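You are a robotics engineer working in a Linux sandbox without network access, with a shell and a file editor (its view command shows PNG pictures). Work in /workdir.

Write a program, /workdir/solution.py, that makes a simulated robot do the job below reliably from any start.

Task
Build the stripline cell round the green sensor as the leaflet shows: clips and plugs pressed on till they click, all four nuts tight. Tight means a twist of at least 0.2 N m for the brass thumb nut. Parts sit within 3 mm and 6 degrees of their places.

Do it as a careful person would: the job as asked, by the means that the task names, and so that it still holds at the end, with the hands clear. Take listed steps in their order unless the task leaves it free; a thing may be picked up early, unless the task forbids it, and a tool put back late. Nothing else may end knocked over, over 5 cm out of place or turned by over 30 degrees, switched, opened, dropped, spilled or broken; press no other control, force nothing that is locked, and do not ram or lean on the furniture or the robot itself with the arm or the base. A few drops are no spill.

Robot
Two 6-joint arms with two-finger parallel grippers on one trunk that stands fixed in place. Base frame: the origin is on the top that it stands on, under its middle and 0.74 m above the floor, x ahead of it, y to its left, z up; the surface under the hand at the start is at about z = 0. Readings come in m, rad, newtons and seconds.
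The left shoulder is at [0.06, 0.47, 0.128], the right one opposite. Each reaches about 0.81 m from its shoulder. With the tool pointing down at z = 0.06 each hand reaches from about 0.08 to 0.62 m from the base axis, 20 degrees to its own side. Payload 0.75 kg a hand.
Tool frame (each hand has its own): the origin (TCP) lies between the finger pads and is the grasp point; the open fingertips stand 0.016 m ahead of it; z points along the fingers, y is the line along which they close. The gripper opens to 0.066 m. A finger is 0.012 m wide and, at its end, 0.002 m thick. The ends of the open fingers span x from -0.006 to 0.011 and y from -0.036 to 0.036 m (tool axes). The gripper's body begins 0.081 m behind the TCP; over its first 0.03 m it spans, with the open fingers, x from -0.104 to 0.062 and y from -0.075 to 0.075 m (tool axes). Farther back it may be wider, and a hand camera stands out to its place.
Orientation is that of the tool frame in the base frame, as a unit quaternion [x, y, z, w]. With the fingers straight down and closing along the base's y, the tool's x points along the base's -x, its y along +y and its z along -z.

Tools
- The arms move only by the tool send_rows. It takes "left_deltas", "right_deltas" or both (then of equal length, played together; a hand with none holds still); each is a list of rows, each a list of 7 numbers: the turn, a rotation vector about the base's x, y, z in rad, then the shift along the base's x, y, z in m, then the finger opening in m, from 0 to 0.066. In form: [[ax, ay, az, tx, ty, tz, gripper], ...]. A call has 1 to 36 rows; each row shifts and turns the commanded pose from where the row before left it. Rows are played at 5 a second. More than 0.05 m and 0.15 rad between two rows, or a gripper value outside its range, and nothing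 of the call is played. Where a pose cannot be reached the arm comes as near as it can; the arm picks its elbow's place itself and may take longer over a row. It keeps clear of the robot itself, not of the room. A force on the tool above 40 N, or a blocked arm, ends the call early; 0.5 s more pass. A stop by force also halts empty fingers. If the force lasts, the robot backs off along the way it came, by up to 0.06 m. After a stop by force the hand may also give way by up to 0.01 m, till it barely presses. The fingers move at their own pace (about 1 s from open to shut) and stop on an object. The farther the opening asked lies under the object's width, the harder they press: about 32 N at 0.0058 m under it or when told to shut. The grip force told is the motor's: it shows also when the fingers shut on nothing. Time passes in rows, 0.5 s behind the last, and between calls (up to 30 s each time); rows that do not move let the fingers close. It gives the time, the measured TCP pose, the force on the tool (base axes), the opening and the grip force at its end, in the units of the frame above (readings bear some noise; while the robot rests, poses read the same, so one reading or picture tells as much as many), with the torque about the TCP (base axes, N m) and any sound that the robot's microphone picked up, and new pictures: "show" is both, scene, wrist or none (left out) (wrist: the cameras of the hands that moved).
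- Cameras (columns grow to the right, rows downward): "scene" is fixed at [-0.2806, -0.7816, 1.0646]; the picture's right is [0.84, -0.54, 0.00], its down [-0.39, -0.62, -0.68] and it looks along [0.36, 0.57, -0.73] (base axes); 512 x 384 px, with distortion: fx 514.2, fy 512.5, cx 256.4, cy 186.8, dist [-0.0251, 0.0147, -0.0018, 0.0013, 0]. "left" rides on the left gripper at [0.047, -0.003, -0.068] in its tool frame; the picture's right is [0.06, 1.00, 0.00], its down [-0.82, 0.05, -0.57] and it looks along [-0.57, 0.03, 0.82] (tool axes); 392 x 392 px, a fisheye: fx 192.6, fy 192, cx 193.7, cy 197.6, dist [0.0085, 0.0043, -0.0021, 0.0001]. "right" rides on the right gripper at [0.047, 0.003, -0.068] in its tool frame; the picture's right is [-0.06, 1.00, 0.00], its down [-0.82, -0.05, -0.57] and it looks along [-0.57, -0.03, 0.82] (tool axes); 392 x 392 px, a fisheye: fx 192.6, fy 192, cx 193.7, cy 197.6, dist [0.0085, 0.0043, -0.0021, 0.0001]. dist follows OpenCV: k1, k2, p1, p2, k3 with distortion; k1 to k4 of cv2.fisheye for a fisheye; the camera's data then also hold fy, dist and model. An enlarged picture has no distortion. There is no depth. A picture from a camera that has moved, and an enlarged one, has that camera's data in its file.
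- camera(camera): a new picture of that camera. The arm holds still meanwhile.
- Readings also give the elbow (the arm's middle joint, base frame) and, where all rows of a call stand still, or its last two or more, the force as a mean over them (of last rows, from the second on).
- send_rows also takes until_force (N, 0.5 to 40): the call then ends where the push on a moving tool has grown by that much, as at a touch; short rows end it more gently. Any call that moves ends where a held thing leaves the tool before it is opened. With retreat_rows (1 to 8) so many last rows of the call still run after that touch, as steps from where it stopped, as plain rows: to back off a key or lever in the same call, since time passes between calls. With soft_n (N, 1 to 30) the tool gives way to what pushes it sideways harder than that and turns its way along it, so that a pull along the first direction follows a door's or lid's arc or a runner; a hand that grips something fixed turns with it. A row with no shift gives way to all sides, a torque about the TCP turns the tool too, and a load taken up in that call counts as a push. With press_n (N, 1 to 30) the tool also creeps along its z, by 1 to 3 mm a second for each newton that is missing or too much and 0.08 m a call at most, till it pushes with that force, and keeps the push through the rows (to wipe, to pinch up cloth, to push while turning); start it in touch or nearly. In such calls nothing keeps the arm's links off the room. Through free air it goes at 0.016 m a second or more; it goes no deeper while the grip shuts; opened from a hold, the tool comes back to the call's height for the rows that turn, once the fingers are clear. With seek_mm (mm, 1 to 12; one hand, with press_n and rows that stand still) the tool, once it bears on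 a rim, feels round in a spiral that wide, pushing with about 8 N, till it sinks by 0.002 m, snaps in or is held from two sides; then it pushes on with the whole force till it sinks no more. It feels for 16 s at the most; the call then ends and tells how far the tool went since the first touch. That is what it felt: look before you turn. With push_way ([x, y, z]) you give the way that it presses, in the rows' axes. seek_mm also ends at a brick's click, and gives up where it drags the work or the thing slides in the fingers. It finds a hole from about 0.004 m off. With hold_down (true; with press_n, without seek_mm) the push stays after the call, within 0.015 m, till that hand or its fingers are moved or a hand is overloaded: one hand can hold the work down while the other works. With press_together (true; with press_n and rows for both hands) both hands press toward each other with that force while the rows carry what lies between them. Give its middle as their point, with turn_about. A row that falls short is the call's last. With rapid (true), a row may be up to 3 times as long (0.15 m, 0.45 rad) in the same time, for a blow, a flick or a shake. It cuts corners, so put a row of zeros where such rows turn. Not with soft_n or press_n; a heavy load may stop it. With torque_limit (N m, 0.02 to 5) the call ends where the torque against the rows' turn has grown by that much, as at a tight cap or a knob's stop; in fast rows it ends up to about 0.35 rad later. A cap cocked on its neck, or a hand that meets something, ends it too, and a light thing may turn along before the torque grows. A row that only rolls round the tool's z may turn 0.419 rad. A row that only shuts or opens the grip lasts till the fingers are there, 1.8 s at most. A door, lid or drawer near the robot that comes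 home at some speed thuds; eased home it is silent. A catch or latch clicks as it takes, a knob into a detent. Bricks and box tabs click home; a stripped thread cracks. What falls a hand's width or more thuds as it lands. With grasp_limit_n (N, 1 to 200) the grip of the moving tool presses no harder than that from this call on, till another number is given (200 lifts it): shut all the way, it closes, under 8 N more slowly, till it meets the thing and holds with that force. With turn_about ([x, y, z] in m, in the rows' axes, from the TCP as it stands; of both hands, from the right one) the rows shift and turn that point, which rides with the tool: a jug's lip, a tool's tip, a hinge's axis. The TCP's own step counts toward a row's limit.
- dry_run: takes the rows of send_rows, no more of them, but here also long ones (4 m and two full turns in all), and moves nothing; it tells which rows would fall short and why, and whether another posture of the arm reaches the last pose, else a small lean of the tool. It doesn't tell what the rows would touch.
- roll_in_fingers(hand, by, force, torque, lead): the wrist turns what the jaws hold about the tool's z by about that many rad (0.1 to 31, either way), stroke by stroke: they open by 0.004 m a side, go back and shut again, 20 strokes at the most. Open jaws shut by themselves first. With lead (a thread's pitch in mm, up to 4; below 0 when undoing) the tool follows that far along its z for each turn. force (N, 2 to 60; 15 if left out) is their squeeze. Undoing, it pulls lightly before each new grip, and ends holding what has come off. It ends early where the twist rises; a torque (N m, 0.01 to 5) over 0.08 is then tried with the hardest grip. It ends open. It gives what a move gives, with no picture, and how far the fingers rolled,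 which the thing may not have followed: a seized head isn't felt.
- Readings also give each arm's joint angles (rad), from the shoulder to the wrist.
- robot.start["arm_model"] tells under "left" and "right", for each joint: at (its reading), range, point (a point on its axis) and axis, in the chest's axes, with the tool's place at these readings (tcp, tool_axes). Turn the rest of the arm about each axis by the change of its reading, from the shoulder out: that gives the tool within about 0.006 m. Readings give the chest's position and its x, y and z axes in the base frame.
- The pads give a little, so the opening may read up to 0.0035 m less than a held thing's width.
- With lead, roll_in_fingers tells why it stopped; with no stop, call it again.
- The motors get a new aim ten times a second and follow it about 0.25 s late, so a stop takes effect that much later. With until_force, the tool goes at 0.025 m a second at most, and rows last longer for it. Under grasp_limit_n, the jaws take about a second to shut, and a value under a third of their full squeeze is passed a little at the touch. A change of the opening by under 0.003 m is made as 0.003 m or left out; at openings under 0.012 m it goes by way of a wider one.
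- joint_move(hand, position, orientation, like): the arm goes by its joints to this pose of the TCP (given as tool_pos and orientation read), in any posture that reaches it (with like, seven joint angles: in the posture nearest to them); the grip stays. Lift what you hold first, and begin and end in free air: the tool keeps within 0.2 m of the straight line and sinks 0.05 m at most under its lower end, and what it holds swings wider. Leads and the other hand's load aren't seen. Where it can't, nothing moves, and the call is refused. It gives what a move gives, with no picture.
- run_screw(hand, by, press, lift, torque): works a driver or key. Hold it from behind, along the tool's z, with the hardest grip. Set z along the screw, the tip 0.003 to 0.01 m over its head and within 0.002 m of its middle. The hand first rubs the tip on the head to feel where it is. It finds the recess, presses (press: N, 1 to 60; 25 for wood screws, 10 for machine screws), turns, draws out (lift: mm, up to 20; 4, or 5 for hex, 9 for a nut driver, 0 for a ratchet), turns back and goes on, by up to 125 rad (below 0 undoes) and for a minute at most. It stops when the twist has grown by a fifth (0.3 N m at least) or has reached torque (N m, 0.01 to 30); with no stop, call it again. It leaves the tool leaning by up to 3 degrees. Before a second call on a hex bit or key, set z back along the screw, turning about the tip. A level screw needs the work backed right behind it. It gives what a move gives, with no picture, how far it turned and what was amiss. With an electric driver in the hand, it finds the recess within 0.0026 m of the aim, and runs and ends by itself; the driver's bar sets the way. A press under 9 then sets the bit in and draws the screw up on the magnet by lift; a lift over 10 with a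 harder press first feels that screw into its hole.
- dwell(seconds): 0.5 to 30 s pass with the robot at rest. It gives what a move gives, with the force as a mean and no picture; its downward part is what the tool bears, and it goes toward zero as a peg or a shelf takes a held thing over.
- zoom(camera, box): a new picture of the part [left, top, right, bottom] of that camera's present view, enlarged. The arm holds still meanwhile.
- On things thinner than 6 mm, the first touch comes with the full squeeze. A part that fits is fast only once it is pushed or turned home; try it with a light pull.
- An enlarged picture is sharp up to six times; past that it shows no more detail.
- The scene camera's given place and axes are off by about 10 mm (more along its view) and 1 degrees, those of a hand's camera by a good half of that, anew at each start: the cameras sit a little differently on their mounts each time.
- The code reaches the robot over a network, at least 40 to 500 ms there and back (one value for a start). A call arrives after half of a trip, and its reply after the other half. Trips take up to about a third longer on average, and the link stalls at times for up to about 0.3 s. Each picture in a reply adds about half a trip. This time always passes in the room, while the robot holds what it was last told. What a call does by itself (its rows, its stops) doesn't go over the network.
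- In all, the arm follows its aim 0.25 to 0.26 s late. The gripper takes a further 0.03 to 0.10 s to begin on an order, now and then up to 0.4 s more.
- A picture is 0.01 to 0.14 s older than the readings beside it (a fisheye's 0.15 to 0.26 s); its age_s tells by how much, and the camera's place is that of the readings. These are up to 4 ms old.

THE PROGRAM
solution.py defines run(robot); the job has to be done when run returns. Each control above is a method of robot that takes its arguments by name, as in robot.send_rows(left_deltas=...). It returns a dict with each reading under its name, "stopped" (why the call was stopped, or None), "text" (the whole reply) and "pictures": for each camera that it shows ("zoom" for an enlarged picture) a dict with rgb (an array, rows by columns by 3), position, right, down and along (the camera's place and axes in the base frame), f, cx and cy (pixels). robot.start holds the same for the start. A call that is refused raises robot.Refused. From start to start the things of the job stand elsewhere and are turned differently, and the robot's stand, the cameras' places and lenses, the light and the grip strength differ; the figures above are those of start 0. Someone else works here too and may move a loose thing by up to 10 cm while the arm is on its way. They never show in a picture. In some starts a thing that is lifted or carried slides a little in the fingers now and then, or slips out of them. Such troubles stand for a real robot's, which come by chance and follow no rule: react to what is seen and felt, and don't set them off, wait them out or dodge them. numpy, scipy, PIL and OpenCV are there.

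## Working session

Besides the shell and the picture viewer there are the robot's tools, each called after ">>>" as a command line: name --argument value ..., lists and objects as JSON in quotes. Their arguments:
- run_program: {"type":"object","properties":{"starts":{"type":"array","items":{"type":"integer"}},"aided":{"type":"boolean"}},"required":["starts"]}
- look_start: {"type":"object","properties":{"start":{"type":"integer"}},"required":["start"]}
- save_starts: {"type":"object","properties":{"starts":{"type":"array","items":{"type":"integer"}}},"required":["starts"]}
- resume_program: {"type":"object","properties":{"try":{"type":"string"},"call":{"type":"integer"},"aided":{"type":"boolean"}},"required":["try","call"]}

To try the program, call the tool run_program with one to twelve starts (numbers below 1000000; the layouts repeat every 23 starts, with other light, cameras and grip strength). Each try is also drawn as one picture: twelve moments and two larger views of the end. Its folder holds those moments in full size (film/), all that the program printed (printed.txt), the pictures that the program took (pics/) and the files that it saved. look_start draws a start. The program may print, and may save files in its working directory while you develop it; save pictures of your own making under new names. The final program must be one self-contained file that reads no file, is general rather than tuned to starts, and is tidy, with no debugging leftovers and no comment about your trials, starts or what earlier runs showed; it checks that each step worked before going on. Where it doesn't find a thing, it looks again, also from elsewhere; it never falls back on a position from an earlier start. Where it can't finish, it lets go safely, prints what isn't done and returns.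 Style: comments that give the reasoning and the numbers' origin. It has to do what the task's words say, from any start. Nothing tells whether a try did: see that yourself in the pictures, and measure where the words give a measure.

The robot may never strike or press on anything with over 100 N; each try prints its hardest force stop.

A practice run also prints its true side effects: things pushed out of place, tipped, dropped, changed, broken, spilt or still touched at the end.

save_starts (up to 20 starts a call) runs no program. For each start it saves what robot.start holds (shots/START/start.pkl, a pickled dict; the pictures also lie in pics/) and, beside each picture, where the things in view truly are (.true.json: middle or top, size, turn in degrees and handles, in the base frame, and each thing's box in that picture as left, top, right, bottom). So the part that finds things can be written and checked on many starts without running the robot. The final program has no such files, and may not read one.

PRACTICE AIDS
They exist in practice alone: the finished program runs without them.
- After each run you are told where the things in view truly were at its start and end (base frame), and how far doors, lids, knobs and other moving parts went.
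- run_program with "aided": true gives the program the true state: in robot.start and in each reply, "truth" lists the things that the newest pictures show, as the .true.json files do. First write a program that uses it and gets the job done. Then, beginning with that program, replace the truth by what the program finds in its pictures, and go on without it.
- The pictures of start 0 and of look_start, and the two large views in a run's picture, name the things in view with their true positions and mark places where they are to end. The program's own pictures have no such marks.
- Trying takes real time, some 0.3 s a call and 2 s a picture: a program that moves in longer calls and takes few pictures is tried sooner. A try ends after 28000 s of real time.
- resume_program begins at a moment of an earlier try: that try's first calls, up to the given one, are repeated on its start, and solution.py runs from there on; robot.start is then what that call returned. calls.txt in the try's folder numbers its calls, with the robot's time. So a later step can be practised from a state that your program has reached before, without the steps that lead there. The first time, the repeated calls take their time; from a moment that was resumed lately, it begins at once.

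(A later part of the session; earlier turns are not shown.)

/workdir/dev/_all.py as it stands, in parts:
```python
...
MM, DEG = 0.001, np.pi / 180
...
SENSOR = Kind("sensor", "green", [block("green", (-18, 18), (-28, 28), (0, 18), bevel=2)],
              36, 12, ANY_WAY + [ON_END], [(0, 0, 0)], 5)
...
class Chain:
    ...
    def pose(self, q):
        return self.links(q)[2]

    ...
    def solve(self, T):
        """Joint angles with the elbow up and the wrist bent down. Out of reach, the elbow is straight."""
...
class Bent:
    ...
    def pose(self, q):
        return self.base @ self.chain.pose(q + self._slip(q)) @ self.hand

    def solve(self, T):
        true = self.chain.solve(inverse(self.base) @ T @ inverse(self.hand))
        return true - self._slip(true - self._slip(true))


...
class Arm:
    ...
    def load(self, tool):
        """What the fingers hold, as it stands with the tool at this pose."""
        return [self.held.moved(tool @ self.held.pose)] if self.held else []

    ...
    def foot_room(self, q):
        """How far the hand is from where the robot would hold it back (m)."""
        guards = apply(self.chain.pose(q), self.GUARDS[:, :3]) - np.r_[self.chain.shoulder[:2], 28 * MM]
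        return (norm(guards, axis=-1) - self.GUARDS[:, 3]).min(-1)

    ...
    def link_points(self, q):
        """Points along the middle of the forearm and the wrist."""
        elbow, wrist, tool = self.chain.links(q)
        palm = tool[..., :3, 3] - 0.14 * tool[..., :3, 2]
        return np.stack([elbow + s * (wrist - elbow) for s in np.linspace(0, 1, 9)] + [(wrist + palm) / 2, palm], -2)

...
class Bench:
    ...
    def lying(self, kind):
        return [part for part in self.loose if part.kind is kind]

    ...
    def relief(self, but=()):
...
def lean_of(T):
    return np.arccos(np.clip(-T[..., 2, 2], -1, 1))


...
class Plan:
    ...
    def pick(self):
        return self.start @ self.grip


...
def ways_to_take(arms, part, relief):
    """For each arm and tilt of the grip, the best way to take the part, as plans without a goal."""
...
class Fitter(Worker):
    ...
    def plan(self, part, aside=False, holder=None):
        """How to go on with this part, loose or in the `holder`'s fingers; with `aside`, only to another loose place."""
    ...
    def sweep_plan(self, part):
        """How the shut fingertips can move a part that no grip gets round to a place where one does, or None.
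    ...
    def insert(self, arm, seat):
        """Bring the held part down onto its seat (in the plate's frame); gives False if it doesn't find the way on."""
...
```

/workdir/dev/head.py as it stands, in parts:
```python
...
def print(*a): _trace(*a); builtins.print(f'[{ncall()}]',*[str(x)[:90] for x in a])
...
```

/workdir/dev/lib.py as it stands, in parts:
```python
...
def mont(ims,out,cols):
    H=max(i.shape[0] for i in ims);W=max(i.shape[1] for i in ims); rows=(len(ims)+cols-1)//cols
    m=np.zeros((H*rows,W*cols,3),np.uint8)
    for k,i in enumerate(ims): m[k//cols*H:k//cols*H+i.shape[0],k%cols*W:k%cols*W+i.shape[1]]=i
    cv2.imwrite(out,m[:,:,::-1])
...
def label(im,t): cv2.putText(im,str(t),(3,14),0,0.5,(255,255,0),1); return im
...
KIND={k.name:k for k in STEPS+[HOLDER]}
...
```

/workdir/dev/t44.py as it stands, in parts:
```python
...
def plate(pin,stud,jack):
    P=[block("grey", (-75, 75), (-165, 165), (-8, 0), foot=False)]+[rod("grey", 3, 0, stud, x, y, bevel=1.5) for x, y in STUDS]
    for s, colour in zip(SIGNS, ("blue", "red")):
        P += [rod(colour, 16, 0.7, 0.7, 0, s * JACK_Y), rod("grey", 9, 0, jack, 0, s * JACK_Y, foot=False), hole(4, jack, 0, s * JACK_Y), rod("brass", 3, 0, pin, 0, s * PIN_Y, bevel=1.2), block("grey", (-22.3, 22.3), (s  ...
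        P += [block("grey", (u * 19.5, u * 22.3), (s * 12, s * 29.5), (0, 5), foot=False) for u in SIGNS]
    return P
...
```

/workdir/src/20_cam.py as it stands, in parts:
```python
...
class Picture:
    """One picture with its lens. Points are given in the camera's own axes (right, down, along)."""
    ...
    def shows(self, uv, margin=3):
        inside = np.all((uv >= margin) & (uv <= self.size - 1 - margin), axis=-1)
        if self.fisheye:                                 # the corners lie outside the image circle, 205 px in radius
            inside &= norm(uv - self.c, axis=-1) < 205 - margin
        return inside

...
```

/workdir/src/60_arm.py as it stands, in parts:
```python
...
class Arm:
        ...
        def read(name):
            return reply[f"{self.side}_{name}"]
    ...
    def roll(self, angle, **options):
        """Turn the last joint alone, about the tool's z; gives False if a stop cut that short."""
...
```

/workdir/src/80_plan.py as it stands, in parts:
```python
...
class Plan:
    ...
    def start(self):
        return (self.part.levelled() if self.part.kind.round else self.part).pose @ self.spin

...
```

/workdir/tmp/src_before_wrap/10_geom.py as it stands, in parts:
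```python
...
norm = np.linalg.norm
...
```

```bash
cd /workdir && for s in 104 105 111; do echo == $s; cut -c1-200 runs/056_start$s/trace.txt | (if [ $s = 111 ]; then tail -12; else head -14; fi); done; ls runs/056_start93/pics | grep png | sed -n '20,60p' | tr '\n' ' '; cat dev/shw.py; cat dev/lib.py | head -80
```

```text
== 104
[43] missing [('sensor', 1), ('roof', 1), ('nut', 4), ('blue plug', 1), ('red plug', 1)] weak [('holder', 0.33), ('pillar', 0.42)]
[43] CP sensor0 96 573
Trouble: no sensor is to be seen
[93] TROUBLE above
== 105
[43] missing [] weak []
[43] CP sensor0 91 512
Trouble: the right arm can't get where it is sent
[43] TROUBLE above
[44] CP sensor0 123 524
[47]   seen sensor r [-1.1  0.3 -1.5 -0.6  0.9] 0.76 U -0.06
[47] take sensor r to [0.16 0.  ] 1.79 31 30 [0.076, -0.327, 0.01]
[57]   held [-0.2  0.1 -0.2 -0.3] [0.69, 0.69, 0.69] w 34.9
[68]   seen sensor l [ 1.3 -1.1 -0.9  1.4 -1.3] 0.65 U -1.93
[68] take sensor l direct 0.3 2 0 [0.161, -0.001, 0.008]
[78]   held [-1.   0.2 -0.1  0.4] [0.54, 0.54, 0.54] w 34.9
[79]   plate [-0.  -0.3 -0. ] [0.76 0.76 0.76] trim [ 0.3  0.8  0.2 -0.   0.2 -0. ] 0.55
[83]     at [-2.3  0.7  4.3] [ 3.4 -9.4  9.4]
[84]     bear 7 [3.6 0.1 0. ] [1.2 0.9 4.3] [-7.4  3.6  9. ]
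== 111
[122]     bear 7 [-0.   0.   0.1] [ 1.2 -1.2 47. ] [ 3.7 -4.6 14.1]
[126]   held [ 3.4 -0.  -3.4  1.3] [0.08, 0.08, 0.08] w 18.9
[127]   plate [0.1 0.2 0. ] [0.77 0.78 0.77] trim [-0.4 -0.3 -0.6 -0.2  0.1 -0. ] 0.78
[129]     at [-1.2 -1.4 50.1] [ 1.  -1.1 13.2]
[130]     bear 7 [-0.   0.   0.1] [-1.1 -1.5 50.1] [ 2.4 -3.3 15. ]
[131]     bear 7 [-0.   0.1 -0. ] [-1.2 -1.4 50.1] [ 2.3 -3.  14.1]
[135]   held [ 0.2  0.  -0.1  0. ] [0.07, 0.07, 0.07] w 18.9
[136]   plate [ 0.   0.1 -0. ] [0.77 0.77 0.77] trim [-0.3 -0.3 -0.6 -0.2  0.1 -0. ] 0.78
[139]     at [-1.5  1.2 50.1] [-0.8  3.   8.5]
[140]     bear 7 [ 0.2 -0.  -0. ] [-1.3  1.1 50.1] [ 1.  -2.1 12.9]
[141]     bear 7 [0. 0. 0.] [-1.3  1.1 50.1] [ 1.8 -3.2 14.2]
[145]   held [ 5.2 -0.1 -5.5  2.2] [0.16, 0.16, 0.16] w 18.9
048_right.png 050_right.png 053_right.png 055_right.png 058_right.png 059_zoom.png 073_right.png 077_right.png 081_right.png 085_right.png 086_zoom.png 089_right.png 090_zoom.png 098_right.png 099_zoom.png 107_right.png 108_zoom.png 116_right.png 117_zoom.png 125_right.png 126_zoom.png 141_right.png 142_zoom.png 152_right.png 153_zoom.png 167_right.png 168_zoom.png # python dev/shw.py RUN CALL0 CALL1 [cols] [size]: montage of the pictures taken in those calls (program numbering)
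import sys; sys.path.insert(0,'/workdir/dev')
from lib import *
run=sys.argv[1]; a,b=int(sys.argv[2]),int(sys.argv[3]); cols=int(sys.argv[4]) if len(sys.argv)>4 else 4; size=int(sys.argv[5]) if len(sys.argv)>5 else 392
L=load(run); n=len(open(f'/workdir/runs/{run}/calls.txt').read().strip().split('\n')); last=int(open(f'/workdir/runs/{run}/calls.txt').read().strip().split('\n')[-1].split()[0]); base=last-(len(L)-1)
ims=[label(cv2.resize(picof(L,i)['rgb'],(size,size),interpolation=cv2.INTER_AREA),f'{i+base} {L[i][0]}') for i in range(1,len(L)) if a<=i+base<=b and L[i][2].get('pictures')]
mont(ims,'/workdir/tmp/m.png',cols); print(len(ims))
import glob,pickle,sys,os
_src=''.join(open(f).read() for f in sorted(glob.glob('/workdir/src/*.py')))
open('/workdir/dev/_all.py','w').write(_src)
from _all import *
np.set_printoptions(precision=4,suppress=True,linewidth=170)
def views(path):
    L=pickle.load(open(path,'rb')); out=[]; last=None
    for n,k,r in L:
        if 'left_tool_pos' in r: last=r
        if n in('camera','zoom'):
            for c,p in r['pictures'].items(): out.append((k['camera'],n,p,last))
    return out
def draw(pic,tr,trust=None,s=3,im=None):
    if im is None: im=cv2.resize(pic.rgb,None,fx=s,fy=s,interpolation=cv2.INTER_CUBIC)
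    for i,uv in enumerate(tr.uv):
        c=(255,255,0) if trust is None else ((0,255,0) if trust[i]>0.5 else (255,0,0))
        cv2.circle(im,tuple(np.round(((uv+0.5)*s-0.5)*16).astype(int)),16,c,-1,cv2.LINE_AA,4)
    return im
def mont(ims,out,cols):
    H=max(i.shape[0] for i in ims);W=max(i.shape[1] for i in ims); rows=(len(ims)+cols-1)//cols
    m=np.zeros((H*rows,W*cols,3),np.uint8)
    for k,i in enumerate(ims): m[k//cols*H:k//cols*H+i.shape[0],k%cols*W:k%cols*W+i.shape[1]]=i
    cv2.imwrite(out,m[:,:,::-1])
def load(path):
    L=pickle.load(open(path if path.endswith('.pkl') else f'/workdir/runs/{path}/log.pkl','rb'))
    for n,k,r in L:
        for p in (r.get('pictures') or {}).values():
            if p['rgb'].ndim<3: p['rgb']=cv2.imdecode(p['rgb'],cv2.IMREAD_COLOR)
    return L
class Fake:
    def __init__(s,start): s.start=start
class Shot(View):
    def __init__(s,data,camera,tool=None,width=None):
        Picture.__init__(s,data); s.camera=camera; s.tool=tool; s.width=width; s.hidden=np.zeros(s.rgb.shape[:2],bool)
def state(run): return pickle.load(open(f'/workdir/runs/{run}/state.pkl','rb'))
def picof(L,i): return list(L[i][2]['pictures'].values())[0]
def big(rgb,s,gamma=1): return cv2.resize((255*(rgb/255.)**gamma).astype(np.uint8),None,fx=s,fy=s,interpolation=cv2.INTER_CUBIC)
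def dots(im,uv,s,c=(255,255,0),r=1):
    for u in uv:
        if np.all(np.abs(u)<5000): cv2.circle(im,tuple(np.round(((u+0.5)*s-0.5)*16).astype(int)),int(16*r),c,-1,cv2.LINE_AA,4)
    return im
def seg(im,uv,s,c=(255,255,0)):
    cv2.polylines(im,[np.round(((np.clip(uv,-3000,3000)+0.5)*s-0.5)*16).astype(np.int32)],False,c,1,cv2.LINE_AA,4)
def label(im,t): cv2.putText(im,str(t),(3,14),0,0.5,(255,255,0),1); return im
class Shot(View):
    def __init__(s,data,tool,mount,width,table_hue):
        Picture.__init__(s,data); s.tool=tool; s.mount=mount; s.table_hue=table_hue; s.fingers=fingers(round(2*width/MM)/2)
def outline(v,bodies,im,s,c=(255,255,0),others=None):
    for b in bodies: dots(im,Outline(v,[b],others,pitch=3).uv,s,c,0.8)
    return im
NAMES={'green sensor':SENSOR,'white insulator':INSULATOR,'copper strip':STRIP,'contact clip':CLIP,'pillar':PILLAR,'cell roof':ROOF,'brass thumb nut':NUT,'blue attenuator':BLUE_PLUG,'red load':RED_PLUG}
def truth(s):
    import json; T={}
    for f in glob.glob(f'/workdir/shots/{s}/pics/*.true.json'):
        for t in json.load(open(f))['things']: T[(t['name'],tuple(t['centre']))]=t
    return list(T.values())
KIND={k.name:k for k in STEPS+[HOLDER]}
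def nearest_truth(T,name,mid): return min([norm(mid[:2]-t['centre'][:2]) for t in T if NAMES[t['name']].name==name]+[1])
def scatter(x,y,title='',size=(260,330),c=None,lines=False):
    x,y=np.asarray(x,float),np.asarray(y,float); W,H=size; im=np.full((H,W,3),255,np.uint8)
    def sc(v,n):
        lo,hi=v.min(),v.max(); sp=(hi-lo) or 1; st=10**np.floor(np.log10(sp/2)); st*=5 if sp/st>15 else 2 if sp/st>7 else 1
        return (lambda u:(25+(u-lo)/sp*(n-40))),np.arange(np.ceil(lo/st),np.floor(hi/st)+1)*st
    fx,tx=sc(x,W); fy,ty=sc(y,H)
    for t in tx: cv2.line(im,(int(fx(t)),0),(int(fx(t)),H),(220,220,220)); cv2.putText(im,f'{t:g}',(int(fx(t))-8,H-3),0,0.35,(0,0,0))
    for t in ty: cv2.line(im,(0,int(H-fy(t))),(W,int(H-fy(t))),(220,220,220)); cv2.putText(im,f'{t:g}',(0,int(H-fy(t))),0,0.35,(0,0,0))
    c=np.arange(len(x)) if c is None else np.asarray(c,float); cols=cv2.applyColorMap(np.uint8(255*(c-c.min())/(np.ptp(c) or 1))[:,None],cv2.COLORMAP_TURBO)[:,0,::-1]
    for a,b,k in zip(x,y,cols): cv2.circle(im,(int(fx(a)),int(H-fy(b))),2,k.tolist(),-1)
    cv2.putText(im,title,(40,12),0,0.45,(0,0,0)); return im
def replay(run):
    """wide views of a survey run with the final arm models"""
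    L=load(run); S=state(run); F=Fake(L[0][2]); arms={s:Arm(F,s) for s in('left','right')}; V=[]
    for s,a in arms.items(): a.bent=Bent(a.chain,S['errors'][s]); a.mount=S['mount'][s]
    for i,(n,k,r) in enumerate(L):
        if 'left_tool_pos' in r:
            for a in arms.values(): a.note(r)
        if n=='camera': v=arms[k['camera']].view(r['pictures'][k['camera']]); v.i=i; v.side=k['camera']; V.append(v)
    plate=Body(PLATE,S['plate']); plate.pose=flat(*plate.at[:2],PLATE_TOP,yaw_of(plate.pose))
    B=Bench(plate); B.set_easel(S['easel']); return V,B,list(arms.values()),L
def cp(run,name):
```

```bash
cd /workdir && cat tmp/tile.py; python tmp/tile.py tmp/m.png 4 392 runs/056_start93/pics/{048_right,058_right,085_right,089_right,098_right,116_right,141_right,167_right}.png; ls runs/056_start93/.link | head -5; ls runs/056_start93/.link | wc -l; sed -n '80,140p' dev/lib.py
```

```text
import sys,cv2,numpy as np,os
def tile(files,out,cols=4,size=None,rot=False):
    ims=[]
    for f in files:
        im=cv2.imread(f)
        if rot: im=im[::-1,::-1].copy()
        if size: 
            s=size/max(im.shape[:2]); im=cv2.resize(im,None,fx=s,fy=s,interpolation=cv2.INTER_CUBIC if s>1 else cv2.INTER_AREA)
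        cv2.putText(im,os.path.basename(f)[:-4],(3,14),0,0.45,(0,255,255),1)
        ims.append(im)
    H=max(i.shape[0] for i in ims);W=max(i.shape[1] for i in ims)
    rows=(len(ims)+cols-1)//cols
    m=np.zeros((H*rows,W*cols,3),np.uint8)
    for k,i in enumerate(ims):
        m[k//cols*H:k//cols*H+i.shape[0],k%cols*W:k%cols*W+i.shape[1]]=i
    cv2.imwrite(out,m)
if __name__=='__main__':
    tile(sys.argv[4:],sys.argv[1],int(sys.argv[2]),abs(int(sys.argv[3])),int(sys.argv[3])<0)
answer0
answer1
answer10
answer100
answer101
296
def cp(run,name):
    import _all
    class U(pickle.Unpickler):
        def persistent_load(s,p): return None if p[0]=='robot' else KIND[p[1]] if p[0]=='kind' else getattr(_all,p[1])
    return U(open(f'/workdir/runs/{run}/cp_{name}.pkl','rb')).load()[1]
def rviews(run,W,upto=10**9):
    L=load(run); A={a.side:copy.copy(a) for a in W.arms}; V=[]
    for a in A.values(): a.trim=frame()
    for i,(n,k,r) in enumerate(L[:upto+1]):
        if 'left_tool_pos' in r:
            for a in A.values(): a.note(r)
        if n in('camera','zoom'): v=A[k['camera']].view(picof(L,i)); v.i=i; v.side=k['camera']; v.call=n; V.append(v)
    return V
def relief_im(r,s=1):
    h=r.heights[::-1,::-1]; return cv2.resize(cv2.applyColorMap(np.uint8(np.clip(h/0.1,0,1)*255),cv2.COLORMAP_TURBO)[...,::-1],None,fx=s,fy=s,interpolation=0)
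class StopReplay(BaseException): pass
class Refused(Exception): pass
class Replay:
    """feeds a run's logged replies back, whatever the arguments"""
    Refused=Refused
    def __init__(s,L,i): s.L,s.i=L,i
    def __getattr__(s,n):
        if n.startswith('__'): raise AttributeError(n)
        def f(**k):
            s.i+=1
            if s.i>=len(s.L) or s.L[s.i][0]!=n: raise StopReplay(f'{s.i} {n}')
            return s.L[s.i][2]
        return f
def base_of(run,L): return int(open(f'/workdir/runs/{run}/calls.txt').read().strip().split('\n')[-1].split()[0])-(len(L)-1)
def replayed(run,name,L=None):
    import _all
    L=L or load(run); R=Replay(L,0)
    class U(pickle.Unpickler):
        def persistent_load(s,p): return R if p[0]=='robot' else KIND[p[1]] if p[0]=='kind' else getattr(_all,p[1])
    R.i,W=U(open(f'/workdir/runs/{run}/'+(f'at_{name}.pkl' if isinstance(name,int) else f'cp_{name}.pkl'),'rb')).load(); R.i-=base_of(run,L); W.troubles=(Trouble,Refused); return W
def mmdeg(g): return np.r_[g[:3]/MM,g[3:]/DEG]
```

View /workdir/tmp/m.png

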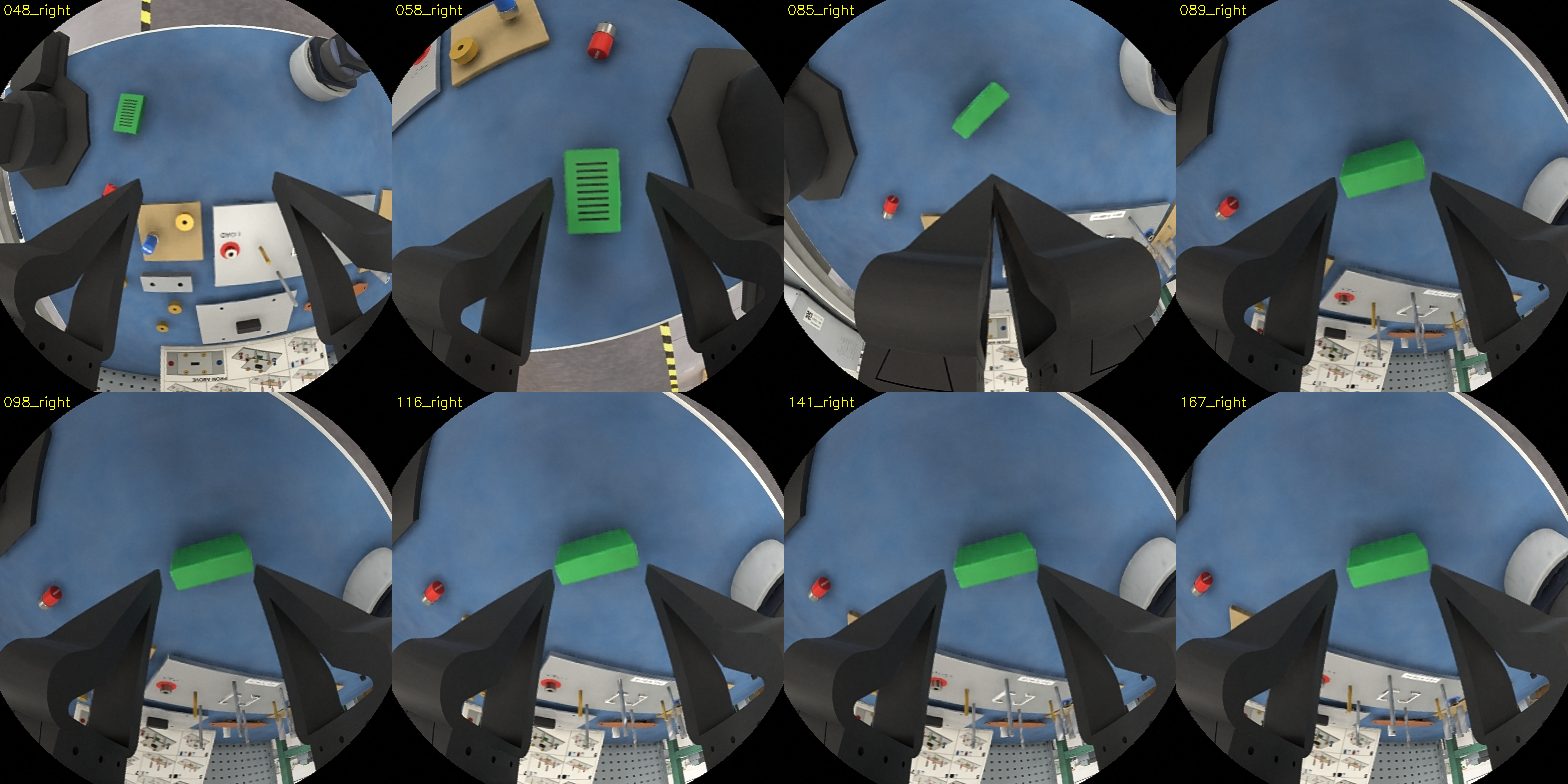

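```bash
cd /workdir && cat > dev/t90.py <<'EOF'
import sys; sys.path.insert(0,'/workdir/dev')
from lib import *
import _all
def at(run,n):
    class U(pickle.Unpickler):
        def persistent_load(s,p): return None if p[0]=='robot' else KIND[p[1]] if p[0]=='kind' else getattr(_all,p[1])
    return U(open(f'/workdir/runs/{run}/at_{n}.pkl','rb')).load()[1]
if __name__=='__main__':
  for n in (76,84,100,114):
    W=at('056_start93',n); p=W.bench.lying(SENSOR)[0]
    print(n,p.middle,p.pose[:3,:3].round(2).tolist(),'plate',W.plate.at)
    rel=W.bench.relief([p]); ways=ways_to_take(W.arms,p,rel)
    print(' ways',[(w.arm.side[0],round(w.cost,1),round(lean_of(w.pick)/DEG)) for w in ways])
    print(' plan',W.plan(p))
    s=W.sweep_plan(p); print(' sweep',s.arm.side,s.cost,s.drag,(s.goal-p.pose)[:3,3],'pick',s.pick[:3,3],s.pick[:3,2],s.pick[:3,0],'foot',s.arm.foot_room(s.arm.solve(s.pick)))
    a=s.arm; q=a.solve(s.pick); print(' q',q,'links',a.link_points(q)[[0,8,9,10]].round(3).tolist())
EOF
python dev/t90.py
```

```text
76 [ 0.0642 -0.214   0.0187] [[-0.0, -0.69, 0.72], [-0.0, 0.72, 0.69], [-1.0, 0.0, -0.0]] plate [ 0.2819 -0.0223  0.012 ]
 ways []
 plan None
 sweep right 19.68533215062593 True [-0.0468 -0.027   0.    ] pick [ 0.0554 -0.219   0.0387] [ 0.  0. -1.] [-0.866 -0.5   -0.   ] foot 0.07942817956229209
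 q [ 1.556  -0.134   2.3988  0.0783  0.8696  1.0535] links [[0.06, -0.451, 0.433], [0.064, -0.22, 0.241], [0.062, -0.22, 0.212], [0.06, -0.22, 0.182]]
84 [ 0.0646 -0.2068  0.0186] [[-0.0, -0.69, 0.72], [-0.0, 0.72, 0.69], [-1.0, 0.0, -0.0]] plate [ 0.2819 -0.0223  0.012 ]
 ways []
 plan None
 sweep right 19.67797921281296 True [-0.0468 -0.027   0.    ] pick [ 0.0559 -0.2119  0.0386] [ 0.  0. -1.] [-0.866 -0.5   -0.   ] foot 0.08615786981240184
 q [ 1.5541 -0.1117  2.3744  0.0783  0.8717  1.0515] links [[0.06, -0.444, 0.433], [0.064, -0.213, 0.241], [0.063, -0.213, 0.212], [0.061, -0.213, 0.182]]
100 [ 0.0649 -0.2001  0.0187] [[-0.0, -0.69, 0.73], [-0.0, 0.73, 0.69], [-1.0, 0.0, -0.0]] plate [ 0.2819 -0.0223  0.012 ]
 ways []
 plan None
 sweep right 19.65923837038562 True [-0.0468 -0.027   0.    ] pick [ 0.0562 -0.2051  0.0387] [ 0.  0. -1.] [-0.866 -0.5   -0.   ] foot 0.09250946725193124
 q [ 1.5525 -0.0916  2.3512  0.0783  0.8748  1.05  ] links [[0.061, -0.438, 0.432], [0.065, -0.207, 0.242], [0.063, -0.206, 0.212], [0.061, -0.206, 0.182]]
114 [ 0.0652 -0.1942  0.0186] [[-0.0, -0.69, 0.72], [-0.0, 0.72, 0.69], [-1.0, 0.0, -0.0]] plate [ 0.2819 -0.0223  0.012 ]
 ways []
 plan None
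 sweep right 19.679329112371537 True [-0.0468 -0.027   0.    ] pick [ 0.0564 -0.1993  0.0386] [ 0.  0. -1.] [-0.866 -0.5   -0.   ] foot 0.09802129429978948
 q [ 1.5517 -0.074   2.331   0.0783  0.8774  1.0492] links [[0.061, -0.433, 0.432], [0.065, -0.201, 0.242], [0.063, -0.2, 0.212], [0.062, -0.2, 0.182]]
```

```bash
cd /workdir && ls runs/056_start104/pics | grep png | head -30 | tr '\n' ' '; cat > dev/t91.py <<'EOF'
import sys; sys.path.insert(0,'/workdir/dev')
from t90 import *
for s in (93,95,97,99,101,103,104,105,107,108,110,111):
    W=at(f'056_start{s}',int(open(f'/workdir/runs/056_start{s}/trace.txt').read().split('CP sensor0')[0].split('[')[-1].split(']')[0]))
    print(s,[a.table_hue.round(2).tolist() for a in W.arms],[len(v) for v in W.calibration.sightings.values()],W.plate.at.round(3))
EOF
python dev/t91.py; python tmp/tile.py tmp/m.png 4 392 $(ls runs/056_start104/pics/*.png | sed -n '1,3p;4p;9p;14,16p;19,22p')
```

```text
000_left.png 000_right.png 000_scene.png 004_right.png 006_right.png 009_right.png 011_right.png 015_right.png 019_left.png 022_left.png 025_left.png 028_left.png 031_left.png 034_left.png 036_left.png 039_left.png 041_left.png 044_left.png 048_right.png 050_right.png 053_right.png 055_right.png 058_right.png 062_left.png 066_left.png 069_left.png 071_left.png 074_left.png 076_left.png 078_left.png 93 [[-0.20999999344348907, 0.20000000298023224, 4.860000133514404], [-0.23999999463558197, 0.23000000417232513, 4.739999771118164]] [5, 5] [ 0.282 -0.022  0.012]
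95 [[-0.3100000023841858, 0.2800000011920929, 4.78000020980835], [-0.25, 0.23999999463558197, 4.78000020980835]] [5, 5] [ 0.292 -0.02   0.012]
97 [[-0.25, 0.25, 4.929999828338623], [-0.25999999046325684, 0.25999999046325684, 4.75]] [5, 5] [ 0.286 -0.021  0.012]
99 [[-0.25, 0.25, 4.820000171661377], [-0.27000001072883606, 0.25999999046325684, 4.690000057220459]] [5, 5] [ 0.283 -0.019  0.012]
101 [[-0.25999999046325684, 0.28999999165534973, 4.760000228881836], [-0.23999999463558197, 0.27000001072883606, 4.739999771118164]] [5, 5] [ 0.288 -0.017  0.012]
103 [[-0.27000001072883606, 0.28999999165534973, 4.71999979019165], [-0.25, 0.27000001072883606, 4.630000114440918]] [5, 5] [ 0.284 -0.021  0.012]
104 [[-0.27000001072883606, 0.2800000011920929, 4.900000095367432], [-0.07999999821186066, 0.30000001192092896, 4.590000152587891]] [5, 5] [ 0.286 -0.017  0.012]
105 [[-0.2800000011920929, 0.25999999046325684, 4.800000190734863], [-0.25999999046325684, 0.27000001072883606, 4.769999980926514]] [5, 5] [ 0.293 -0.022  0.012]
107 [[-0.25999999046325684, 0.25, 4.789999961853027], [-0.23999999463558197, 0.25, 4.480000019073486]] [5, 5] [ 0.183 -0.018  0.012]
108 [[-0.23999999463558197, 0.23000000417232513, 4.659999847412109], [-0.18000000715255737, 0.20000000298023224, 4.789999961853027]] [5, 5] [ 0.189 -0.022  0.012]
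110 [[-0.25999999046325684, 0.23000000417232513, 4.949999809265137], [-0.1899999976158142, 0.1899999976158142, 4.929999828338623]] [5, 5] [ 0.185 -0.017  0.012]
111 [[-0.20000000298023224, 0.2199999988079071, 4.730000019073486], [-0.23999999463558197, 0.23000000417232513, 4.739999771118164]] [5, 5] [ 0.284 -0.021  0.012]
```

View /workdir/tmp/m.png

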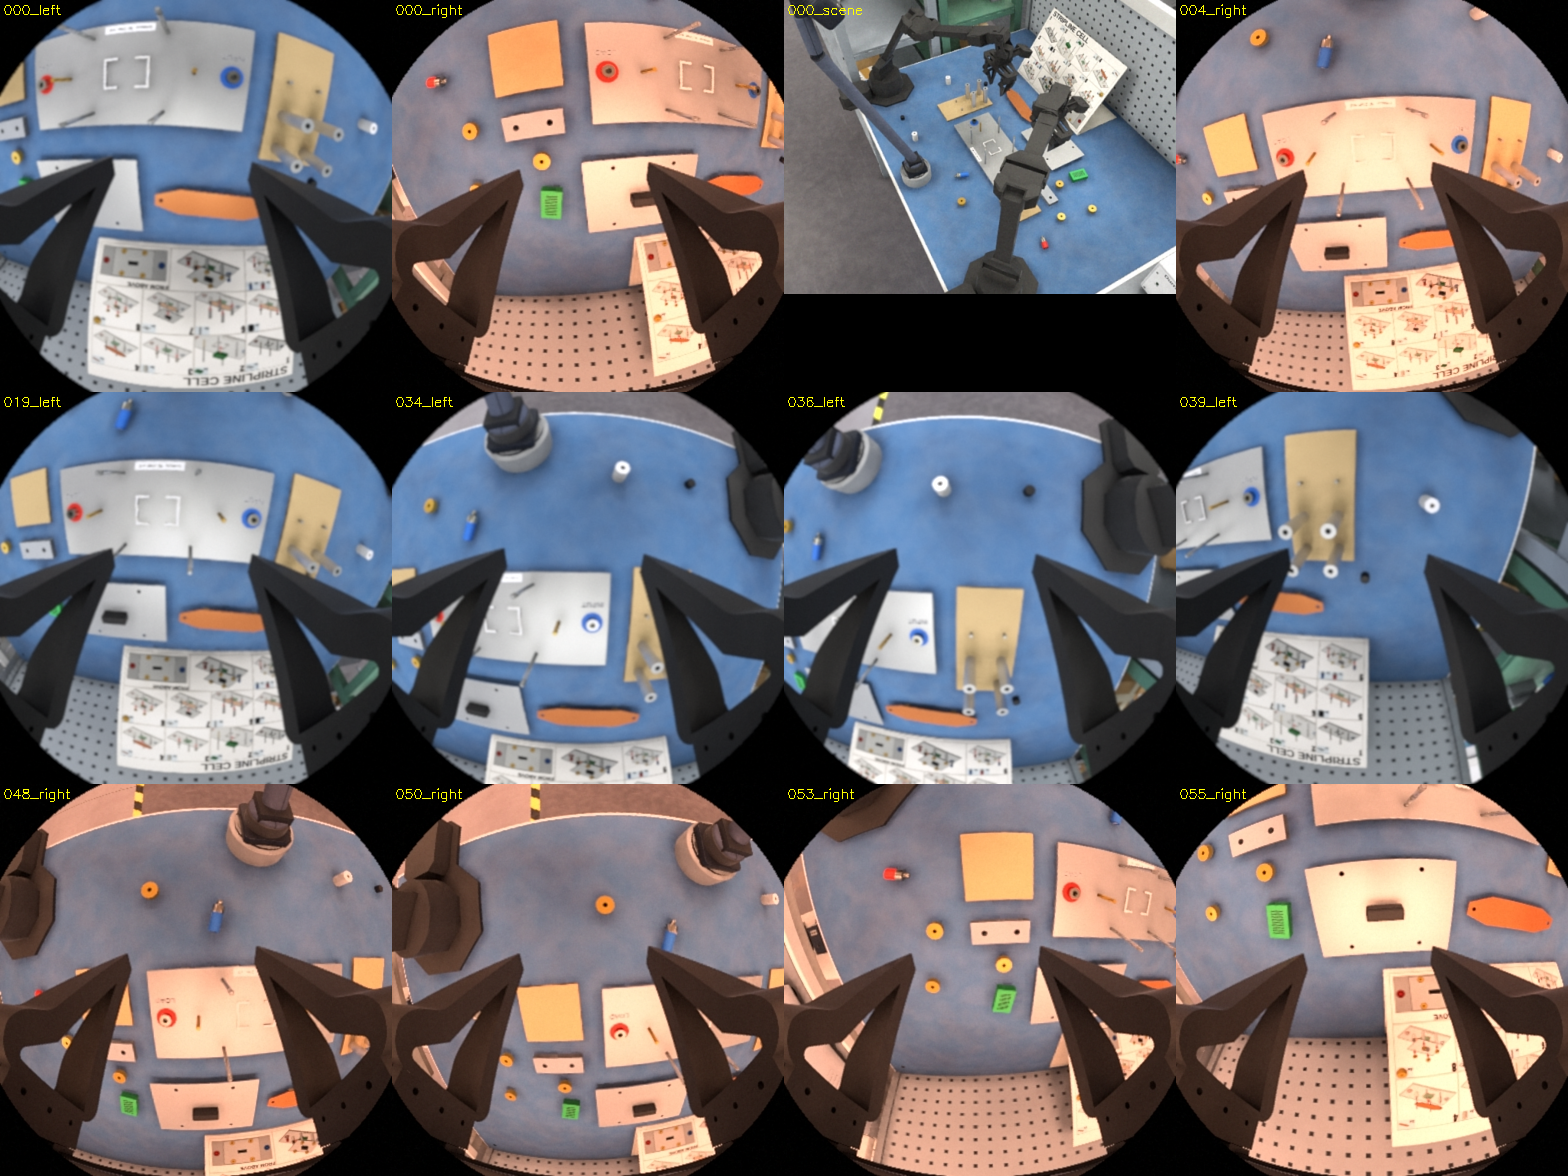

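>>> save_starts --starts '[104,115,116,117,118,119,120,121,122,123,124,125,126,127,128,129,130,131,132,133]'

```text
shots/104: start.pkl, pics/000_scene.true.json, pics/000_right.true.json, pics/000_left.true.json
shots/115: start.pkl, pics/000_scene.true.json, pics/000_right.true.json, pics/000_left.true.json
shots/116: start.pkl, pics/000_scene.true.json, pics/000_right.true.json, pics/000_left.true.json
shots/117: start.pkl, pics/000_scene.true.json, pics/000_right.true.json, pics/000_left.true.json
shots/118: start.pkl, pics/000_scene.true.json, pics/000_right.true.json, pics/000_left.true.json
shots/119: start.pkl, pics/000_scene.true.json, pics/000_right.true.json, pics/000_left.true.json
shots/120: start.pkl, pics/000_scene.true.json, pics/000_right.true.json, pics/000_left.true.json
shots/121: start.pkl, pics/000_scene.true.json, pics/000_right.true.json, pics/000_left.true.json
shots/122: start.pkl, pics/000_scene.true.json, pics/000_right.true.json, pics/000_left.true.json
shots/123: start.pkl, pics/000_scene.true.json, pics/000_right.true.json, pics/000_left.true.json
shots/124: start.pkl, pics/000_scene.true.json, pics/000_right.true.json, pics/000_left.true.json
shots/125: start.pkl, pics/000_scene.true.json, pics/000_right.true.json, pics/000_left.true.json
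shots/126: start.pkl, pics/000_scene.true.json, pics/000_right.true.json, pics/000_left.true.json
shots/127: start.pkl, pics/000_scene.true.json, pics/000_right.true.json, pics/000_left.true.json
shots/128: start.pkl, pics/000_scene.true.json, pics/000_right.true.json, pics/000_left.true.json
shots/129: start.pkl, pics/000_scene.true.json, pics/000_right.true.json, pics/000_left.true.json
shots/130: start.pkl, pics/000_scene.true.json, pics/000_right.true.json, pics/000_left.true.json
shots/131: start.pkl, pics/000_scene.true.json, pics/000_right.true.json, pics/000_left.true.json
shots/132: start.pkl, pics/000_scene.true.json, pics/000_right.true.json, pics/000_left.true.json
shots/133: start.pkl, pics/000_scene.true.json, pics/000_right.true.json, pics/000_left.true.json
```

>>> save_starts --starts '[138,139,140,141,142,143,144,145,146,147,148,149,150,151,152,153,154,155,156,157]'

```text
shots/138: start.pkl, pics/000_scene.true.json, pics/000_right.true.json, pics/000_left.true.json
shots/139: start.pkl, pics/000_scene.true.json, pics/000_right.true.json, pics/000_left.true.json
shots/140: start.pkl, pics/000_scene.true.json, pics/000_right.true.json, pics/000_left.true.json
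shots/141: start.pkl, pics/000_scene.true.json, pics/000_right.true.json, pics/000_left.true.json
shots/142: start.pkl, pics/000_scene.true.json, pics/000_right.true.json, pics/000_left.true.json
shots/143: start.pkl, pics/000_scene.true.json, pics/000_right.true.json, pics/000_left.true.json
shots/144: start.pkl, pics/000_scene.true.json, pics/000_right.true.json, pics/000_left.true.json
shots/145: start.pkl, pics/000_scene.true.json, pics/000_right.true.json, pics/000_left.true.json
shots/146: start.pkl, pics/000_scene.true.json, pics/000_right.true.json, pics/000_left.true.json
shots/147: start.pkl, pics/000_scene.true.json, pics/000_right.true.json, pics/000_left.true.json
shots/148: start.pkl, pics/000_scene.true.json, pics/000_right.true.json, pics/000_left.true.json
shots/149: start.pkl, pics/000_scene.true.json, pics/000_right.true.json, pics/000_left.true.json
shots/150: start.pkl, pics/000_scene.true.json, pics/000_right.true.json, pics/000_left.true.json
shots/151: start.pkl, pics/000_scene.true.json, pics/000_right.true.json, pics/000_left.true.json
shots/152: start.pkl, pics/000_scene.true.json, pics/000_right.true.json, pics/000_left.true.json
shots/153: start.pkl, pics/000_scene.true.json, pics/000_right.true.json, pics/000_left.true.json
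shots/154: start.pkl, pics/000_scene.true.json, pics/000_right.true.json, pics/000_left.true.json
shots/155: start.pkl, pics/000_scene.true.json, pics/000_right.true.json, pics/000_left.true.json
shots/156: start.pkl, pics/000_scene.true.json, pics/000_right.true.json, pics/000_left.true.json
shots/157: start.pkl, pics/000_scene.true.json, pics/000_right.true.json, pics/000_left.true.json
```

>>> save_starts --starts '[161,162,163,164,165,166,167,168,169,170,171,172,173,174,175,176,177,178,179,180]'

```text
shots/161: start.pkl, pics/000_scene.true.json, pics/000_right.true.json, pics/000_left.true.json
shots/162: start.pkl, pics/000_scene.true.json, pics/000_right.true.json, pics/000_left.true.json
shots/163: start.pkl, pics/000_scene.true.json, pics/000_right.true.json, pics/000_left.true.json
shots/164: start.pkl, pics/000_scene.true.json, pics/000_right.true.json, pics/000_left.true.json
shots/165: start.pkl, pics/000_scene.true.json, pics/000_right.true.json, pics/000_left.true.json
shots/166: start.pkl, pics/000_scene.true.json, pics/000_right.true.json, pics/000_left.true.json
shots/167: start.pkl, pics/000_scene.true.json, pics/000_right.true.json, pics/000_left.true.json
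shots/168: start.pkl, pics/000_scene.true.json, pics/000_right.true.json, pics/000_left.true.json
shots/169: start.pkl, pics/000_scene.true.json, pics/000_right.true.json, pics/000_left.true.json
shots/170: start.pkl, pics/000_scene.true.json, pics/000_right.true.json, pics/000_left.true.json
shots/171: start.pkl, pics/000_scene.true.json, pics/000_right.true.json, pics/000_left.true.json
shots/172: start.pkl, pics/000_scene.true.json, pics/000_right.true.json, pics/000_left.true.json
shots/173: start.pkl, pics/000_scene.true.json, pics/000_right.true.json, pics/000_left.true.json
shots/174: start.pkl, pics/000_scene.true.json, pics/000_right.true.json, pics/000_left.true.json
shots/175: start.pkl, pics/000_scene.true.json, pics/000_right.true.json, pics/000_left.true.json
shots/176: start.pkl, pics/000_scene.true.json, pics/000_right.true.json, pics/000_left.true.json
shots/177: start.pkl, pics/000_scene.true.json, pics/000_right.true.json, pics/000_left.true.json
shots/178: start.pkl, pics/000_scene.true.json, pics/000_right.true.json, pics/000_left.true.json
shots/179: start.pkl, pics/000_scene.true.json, pics/000_right.true.json, pics/000_left.true.json
shots/180: start.pkl, pics/000_scene.true.json, pics/000_right.true.json, pics/000_left.true.json
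```

>>> save_starts --starts '[184,185,186,187,188,189,190,191,192,193,194,195,196,197,198,199,200,201,202,203]'

```text
shots/184: start.pkl, pics/000_scene.true.json, pics/000_right.true.json, pics/000_left.true.json
shots/185: start.pkl, pics/000_scene.true.json, pics/000_right.true.json, pics/000_left.true.json
shots/186: start.pkl, pics/000_scene.true.json, pics/000_right.true.json, pics/000_left.true.json
shots/187: start.pkl, pics/000_scene.true.json, pics/000_right.true.json, pics/000_left.true.json
shots/188: start.pkl, pics/000_scene.true.json, pics/000_right.true.json, pics/000_left.true.json
shots/189: start.pkl, pics/000_scene.true.json, pics/000_right.true.json, pics/000_left.true.json
shots/190: start.pkl, pics/000_scene.true.json, pics/000_right.true.json, pics/000_left.true.json
shots/191: start.pkl, pics/000_scene.true.json, pics/000_right.true.json, pics/000_left.true.json
shots/192: start.pkl, pics/000_scene.true.json, pics/000_right.true.json, pics/000_left.true.json
shots/193: start.pkl, pics/000_scene.true.json, pics/000_right.true.json, pics/000_left.true.json
shots/194: start.pkl, pics/000_scene.true.json, pics/000_right.true.json, pics/000_left.true.json
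shots/195: start.pkl, pics/000_scene.true.json, pics/000_right.true.json, pics/000_left.true.json
shots/196: start.pkl, pics/000_scene.true.json, pics/000_right.true.json, pics/000_left.true.json
shots/197: start.pkl, pics/000_scene.true.json, pics/000_right.true.json, pics/000_left.true.json
shots/198: start.pkl, pics/000_scene.true.json, pics/000_right.true.json, pics/000_left.true.json
shots/199: start.pkl, pics/000_scene.true.json, pics/000_right.true.json, pics/000_left.true.json
shots/200: start.pkl, pics/000_scene.true.json, pics/000_right.true.json, pics/000_left.true.json
shots/201: start.pkl, pics/000_scene.true.json, pics/000_right.true.json, pics/000_left.true.json
shots/202: start.pkl, pics/000_scene.true.json, pics/000_right.true.json, pics/000_left.true.json
shots/203: start.pkl, pics/000_scene.true.json, pics/000_right.true.json, pics/000_left.true.json
```

```bash
cd /workdir
cat > dev/t92.py <<'EOF'
import sys; sys.path.insert(0,'/workdir/dev')
from lib import *
S=sorted(int(d.split('/')[-1]) for d in glob.glob('/workdir/shots/*'))
rows=[]
for s in S:
    st=pickle.load(open(f'/workdir/shots/{s}/start.pkl','rb'))
    for c in('left','right'):
        p=Picture(st['pictures'][c]); ok=p.shows(p.grid,12); h=p.hue[ok]; h=h[h[:,2]>3.9]
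        H,_,_=np.histogram2d(h[:,0],h[:,1],bins=(np.arange(-1,1.01,0.01),)*2); H=cv2.GaussianBlur(H,(0,0),2.5)
        both=H*np.roll(H,(-26,28),(0,1)); i,j=np.unravel_index(both.argmax(),H.shape); t=np.array([i,j])*0.01-0.995
        sel=norm(h[:,:2]-t,axis=1)<0.08; tab=np.median(h[sel],0)
        hue=p.hue[p.shows(p.grid)]; old=np.median(hue[(hue[:,1]-hue[:,0]>0.25)&(hue[:,2]>3.9)],0)
        g=p.rgb[...,1].astype(np.float32); noise=1.48*np.median(np.abs(g-cv2.GaussianBlur(g,(0,0),1.5))[ok])
        a=cv2.GaussianBlur(g,(0,0),0.7); b=cv2.GaussianBlur(g,(0,0),2); gm=lambda x:np.hypot(*np.gradient(x))[ok]
        sharp=np.percentile(gm(a),99.5)/np.percentile(gm(b),99.5)
        rows.append((s,c[0],*tab,*(old-tab),noise,sharp,(p.rgb[ok].max(-1)>=253).mean()))
pickle.dump(rows,open('/workdir/tmp/cams.pkl','wb'))
A=np.array([r[2:] for r in rows])
print('cols: tabR tabB tabG  oldR oldB oldG  noise sharp clipped'); print(np.percentile(A,[0,2,10,50,90,98,100],0).round(2))
for name,k,sg in(('R hi',0,-1),('R lo',0,1),('B hi',1,-1),('B lo',1,1),('dark',2,1),('bright',2,-1),('noise',6,-1),('blur',7,1),('clip',8,-1)):
    print(name,[(f'{rows[i][0]}{rows[i][1]}',round(float(A[i,k]),2)) for i in np.argsort(sg*A[:,k])[:6]])
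print('old err',[(f'{rows[i][0]}{rows[i][1]}',A[i,3:6].round(2).tolist()) for i in np.argsort(-norm(A[:,3:5],axis=1))[:8]])
EOF
python dev/t92.py
```

```text
cols: tabR tabB tabG  oldR oldB oldG  noise sharp clipped
[[-0.4   0.08  4.04 -0.12 -0.   -0.35  1.14  1.54  0.  ]
 [-0.33  0.18  4.45 -0.   -0.   -0.01  1.17  1.6   0.  ]
 [-0.3   0.21  4.59  0.   -0.   -0.01  1.41  1.71  0.  ]
 [-0.25  0.25  4.73  0.   -0.   -0.    2.04  1.9   0.  ]
 [-0.22  0.29  4.93  0.   -0.    0.    3.17  2.11  0.03]
 [-0.19  0.32  5.01  0.    0.    0.01  3.49  2.35  0.06]
 [ 0.04  0.34  5.02  0.01  0.22  0.01  3.8   2.47  0.18]]
R hi [('104r', 0.04), ('186r', -0.16), ('150r', -0.17), ('193l', -0.19), ('189r', -0.19), ('147r', -0.19)]
R lo [('128l', -0.4), ('144l', -0.34), ('122l', -0.34), ('1l', -0.34), ('145r', -0.33), ('145l', -0.32)]
B hi [('128l', 0.34), ('138l', 0.33), ('1r', 0.33), ('145l', 0.32), ('138r', 0.32), ('1l', 0.32)]
B lo [('104r', 0.08), ('116l', 0.17), ('196l', 0.18), ('193l', 0.18), ('163r', 0.18), ('186r', 0.18)]
dark [('152r', 4.04), ('141r', 4.36), ('131r', 4.41), ('132r', 4.44), ('2r', 4.45), ('186l', 4.48)]
bright [('14l', 5.02), ('5r', 5.01), ('146l', 5.01), ('15r', 5.01), ('179l', 5.01), ('196r', 4.99)]
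noise [('143l', 3.8), ('3l', 3.7), ('123l', 3.57), ('150l', 3.51), ('115l', 3.49), ('169l', 3.48)]
blur [('156r', 1.54), ('174l', 1.56), ('4r', 1.56), ('148r', 1.57), ('195l', 1.6), ('197r', 1.61)]
clip [('104r', 0.18), ('146l', 0.09), ('193l', 0.08), ('194r', 0.07), ('150r', 0.06), ('128l', 0.06)]
old err [('104r', [-0.12, 0.22, -0.35]), ('128l', [0.01, -0.0, -0.0]), ('2l', [-0.0, -0.0, 0.01]), ('138r', [0.0, -0.0, -0.01]), ('144l', [0.0, -0.0, -0.01]), ('150l', [0.0, -0.0, -0.0]), ('145r', [0.0, -0.0, -0.01]), ('138l', [0.0, -0.0, -0.0])]
```

```bash
cd /workdir && python - <<'EOF'
import sys; sys.path.insert(0,'dev')
from lib import *
ims=[]
for n in '152r 152l 128l 141r 156r 143l 146l 186r'.split():
    st=pickle.load(open(f'shots/{n[:-1]}/start.pkl','rb')); ims.append(label(st['pictures']['left' if n[-1]=='l' else 'right']['rgb'].copy(),n))
mont(ims,'tmp/m.png',4)
ims=[]
for s in sorted(int(d.split('/')[-1]) for d in glob.glob('shots/*')):
    if s<100: continue
    st=pickle.load(open(f'shots/{s}/start.pkl','rb'))
    for c in('left','right'): ims.append(cv2.resize(st['pictures'][c]['rgb'],(98,98),interpolation=cv2.INTER_AREA))
mont(ims,'tmp/m2.png',16)
EOF
```

```text
(no output)
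```

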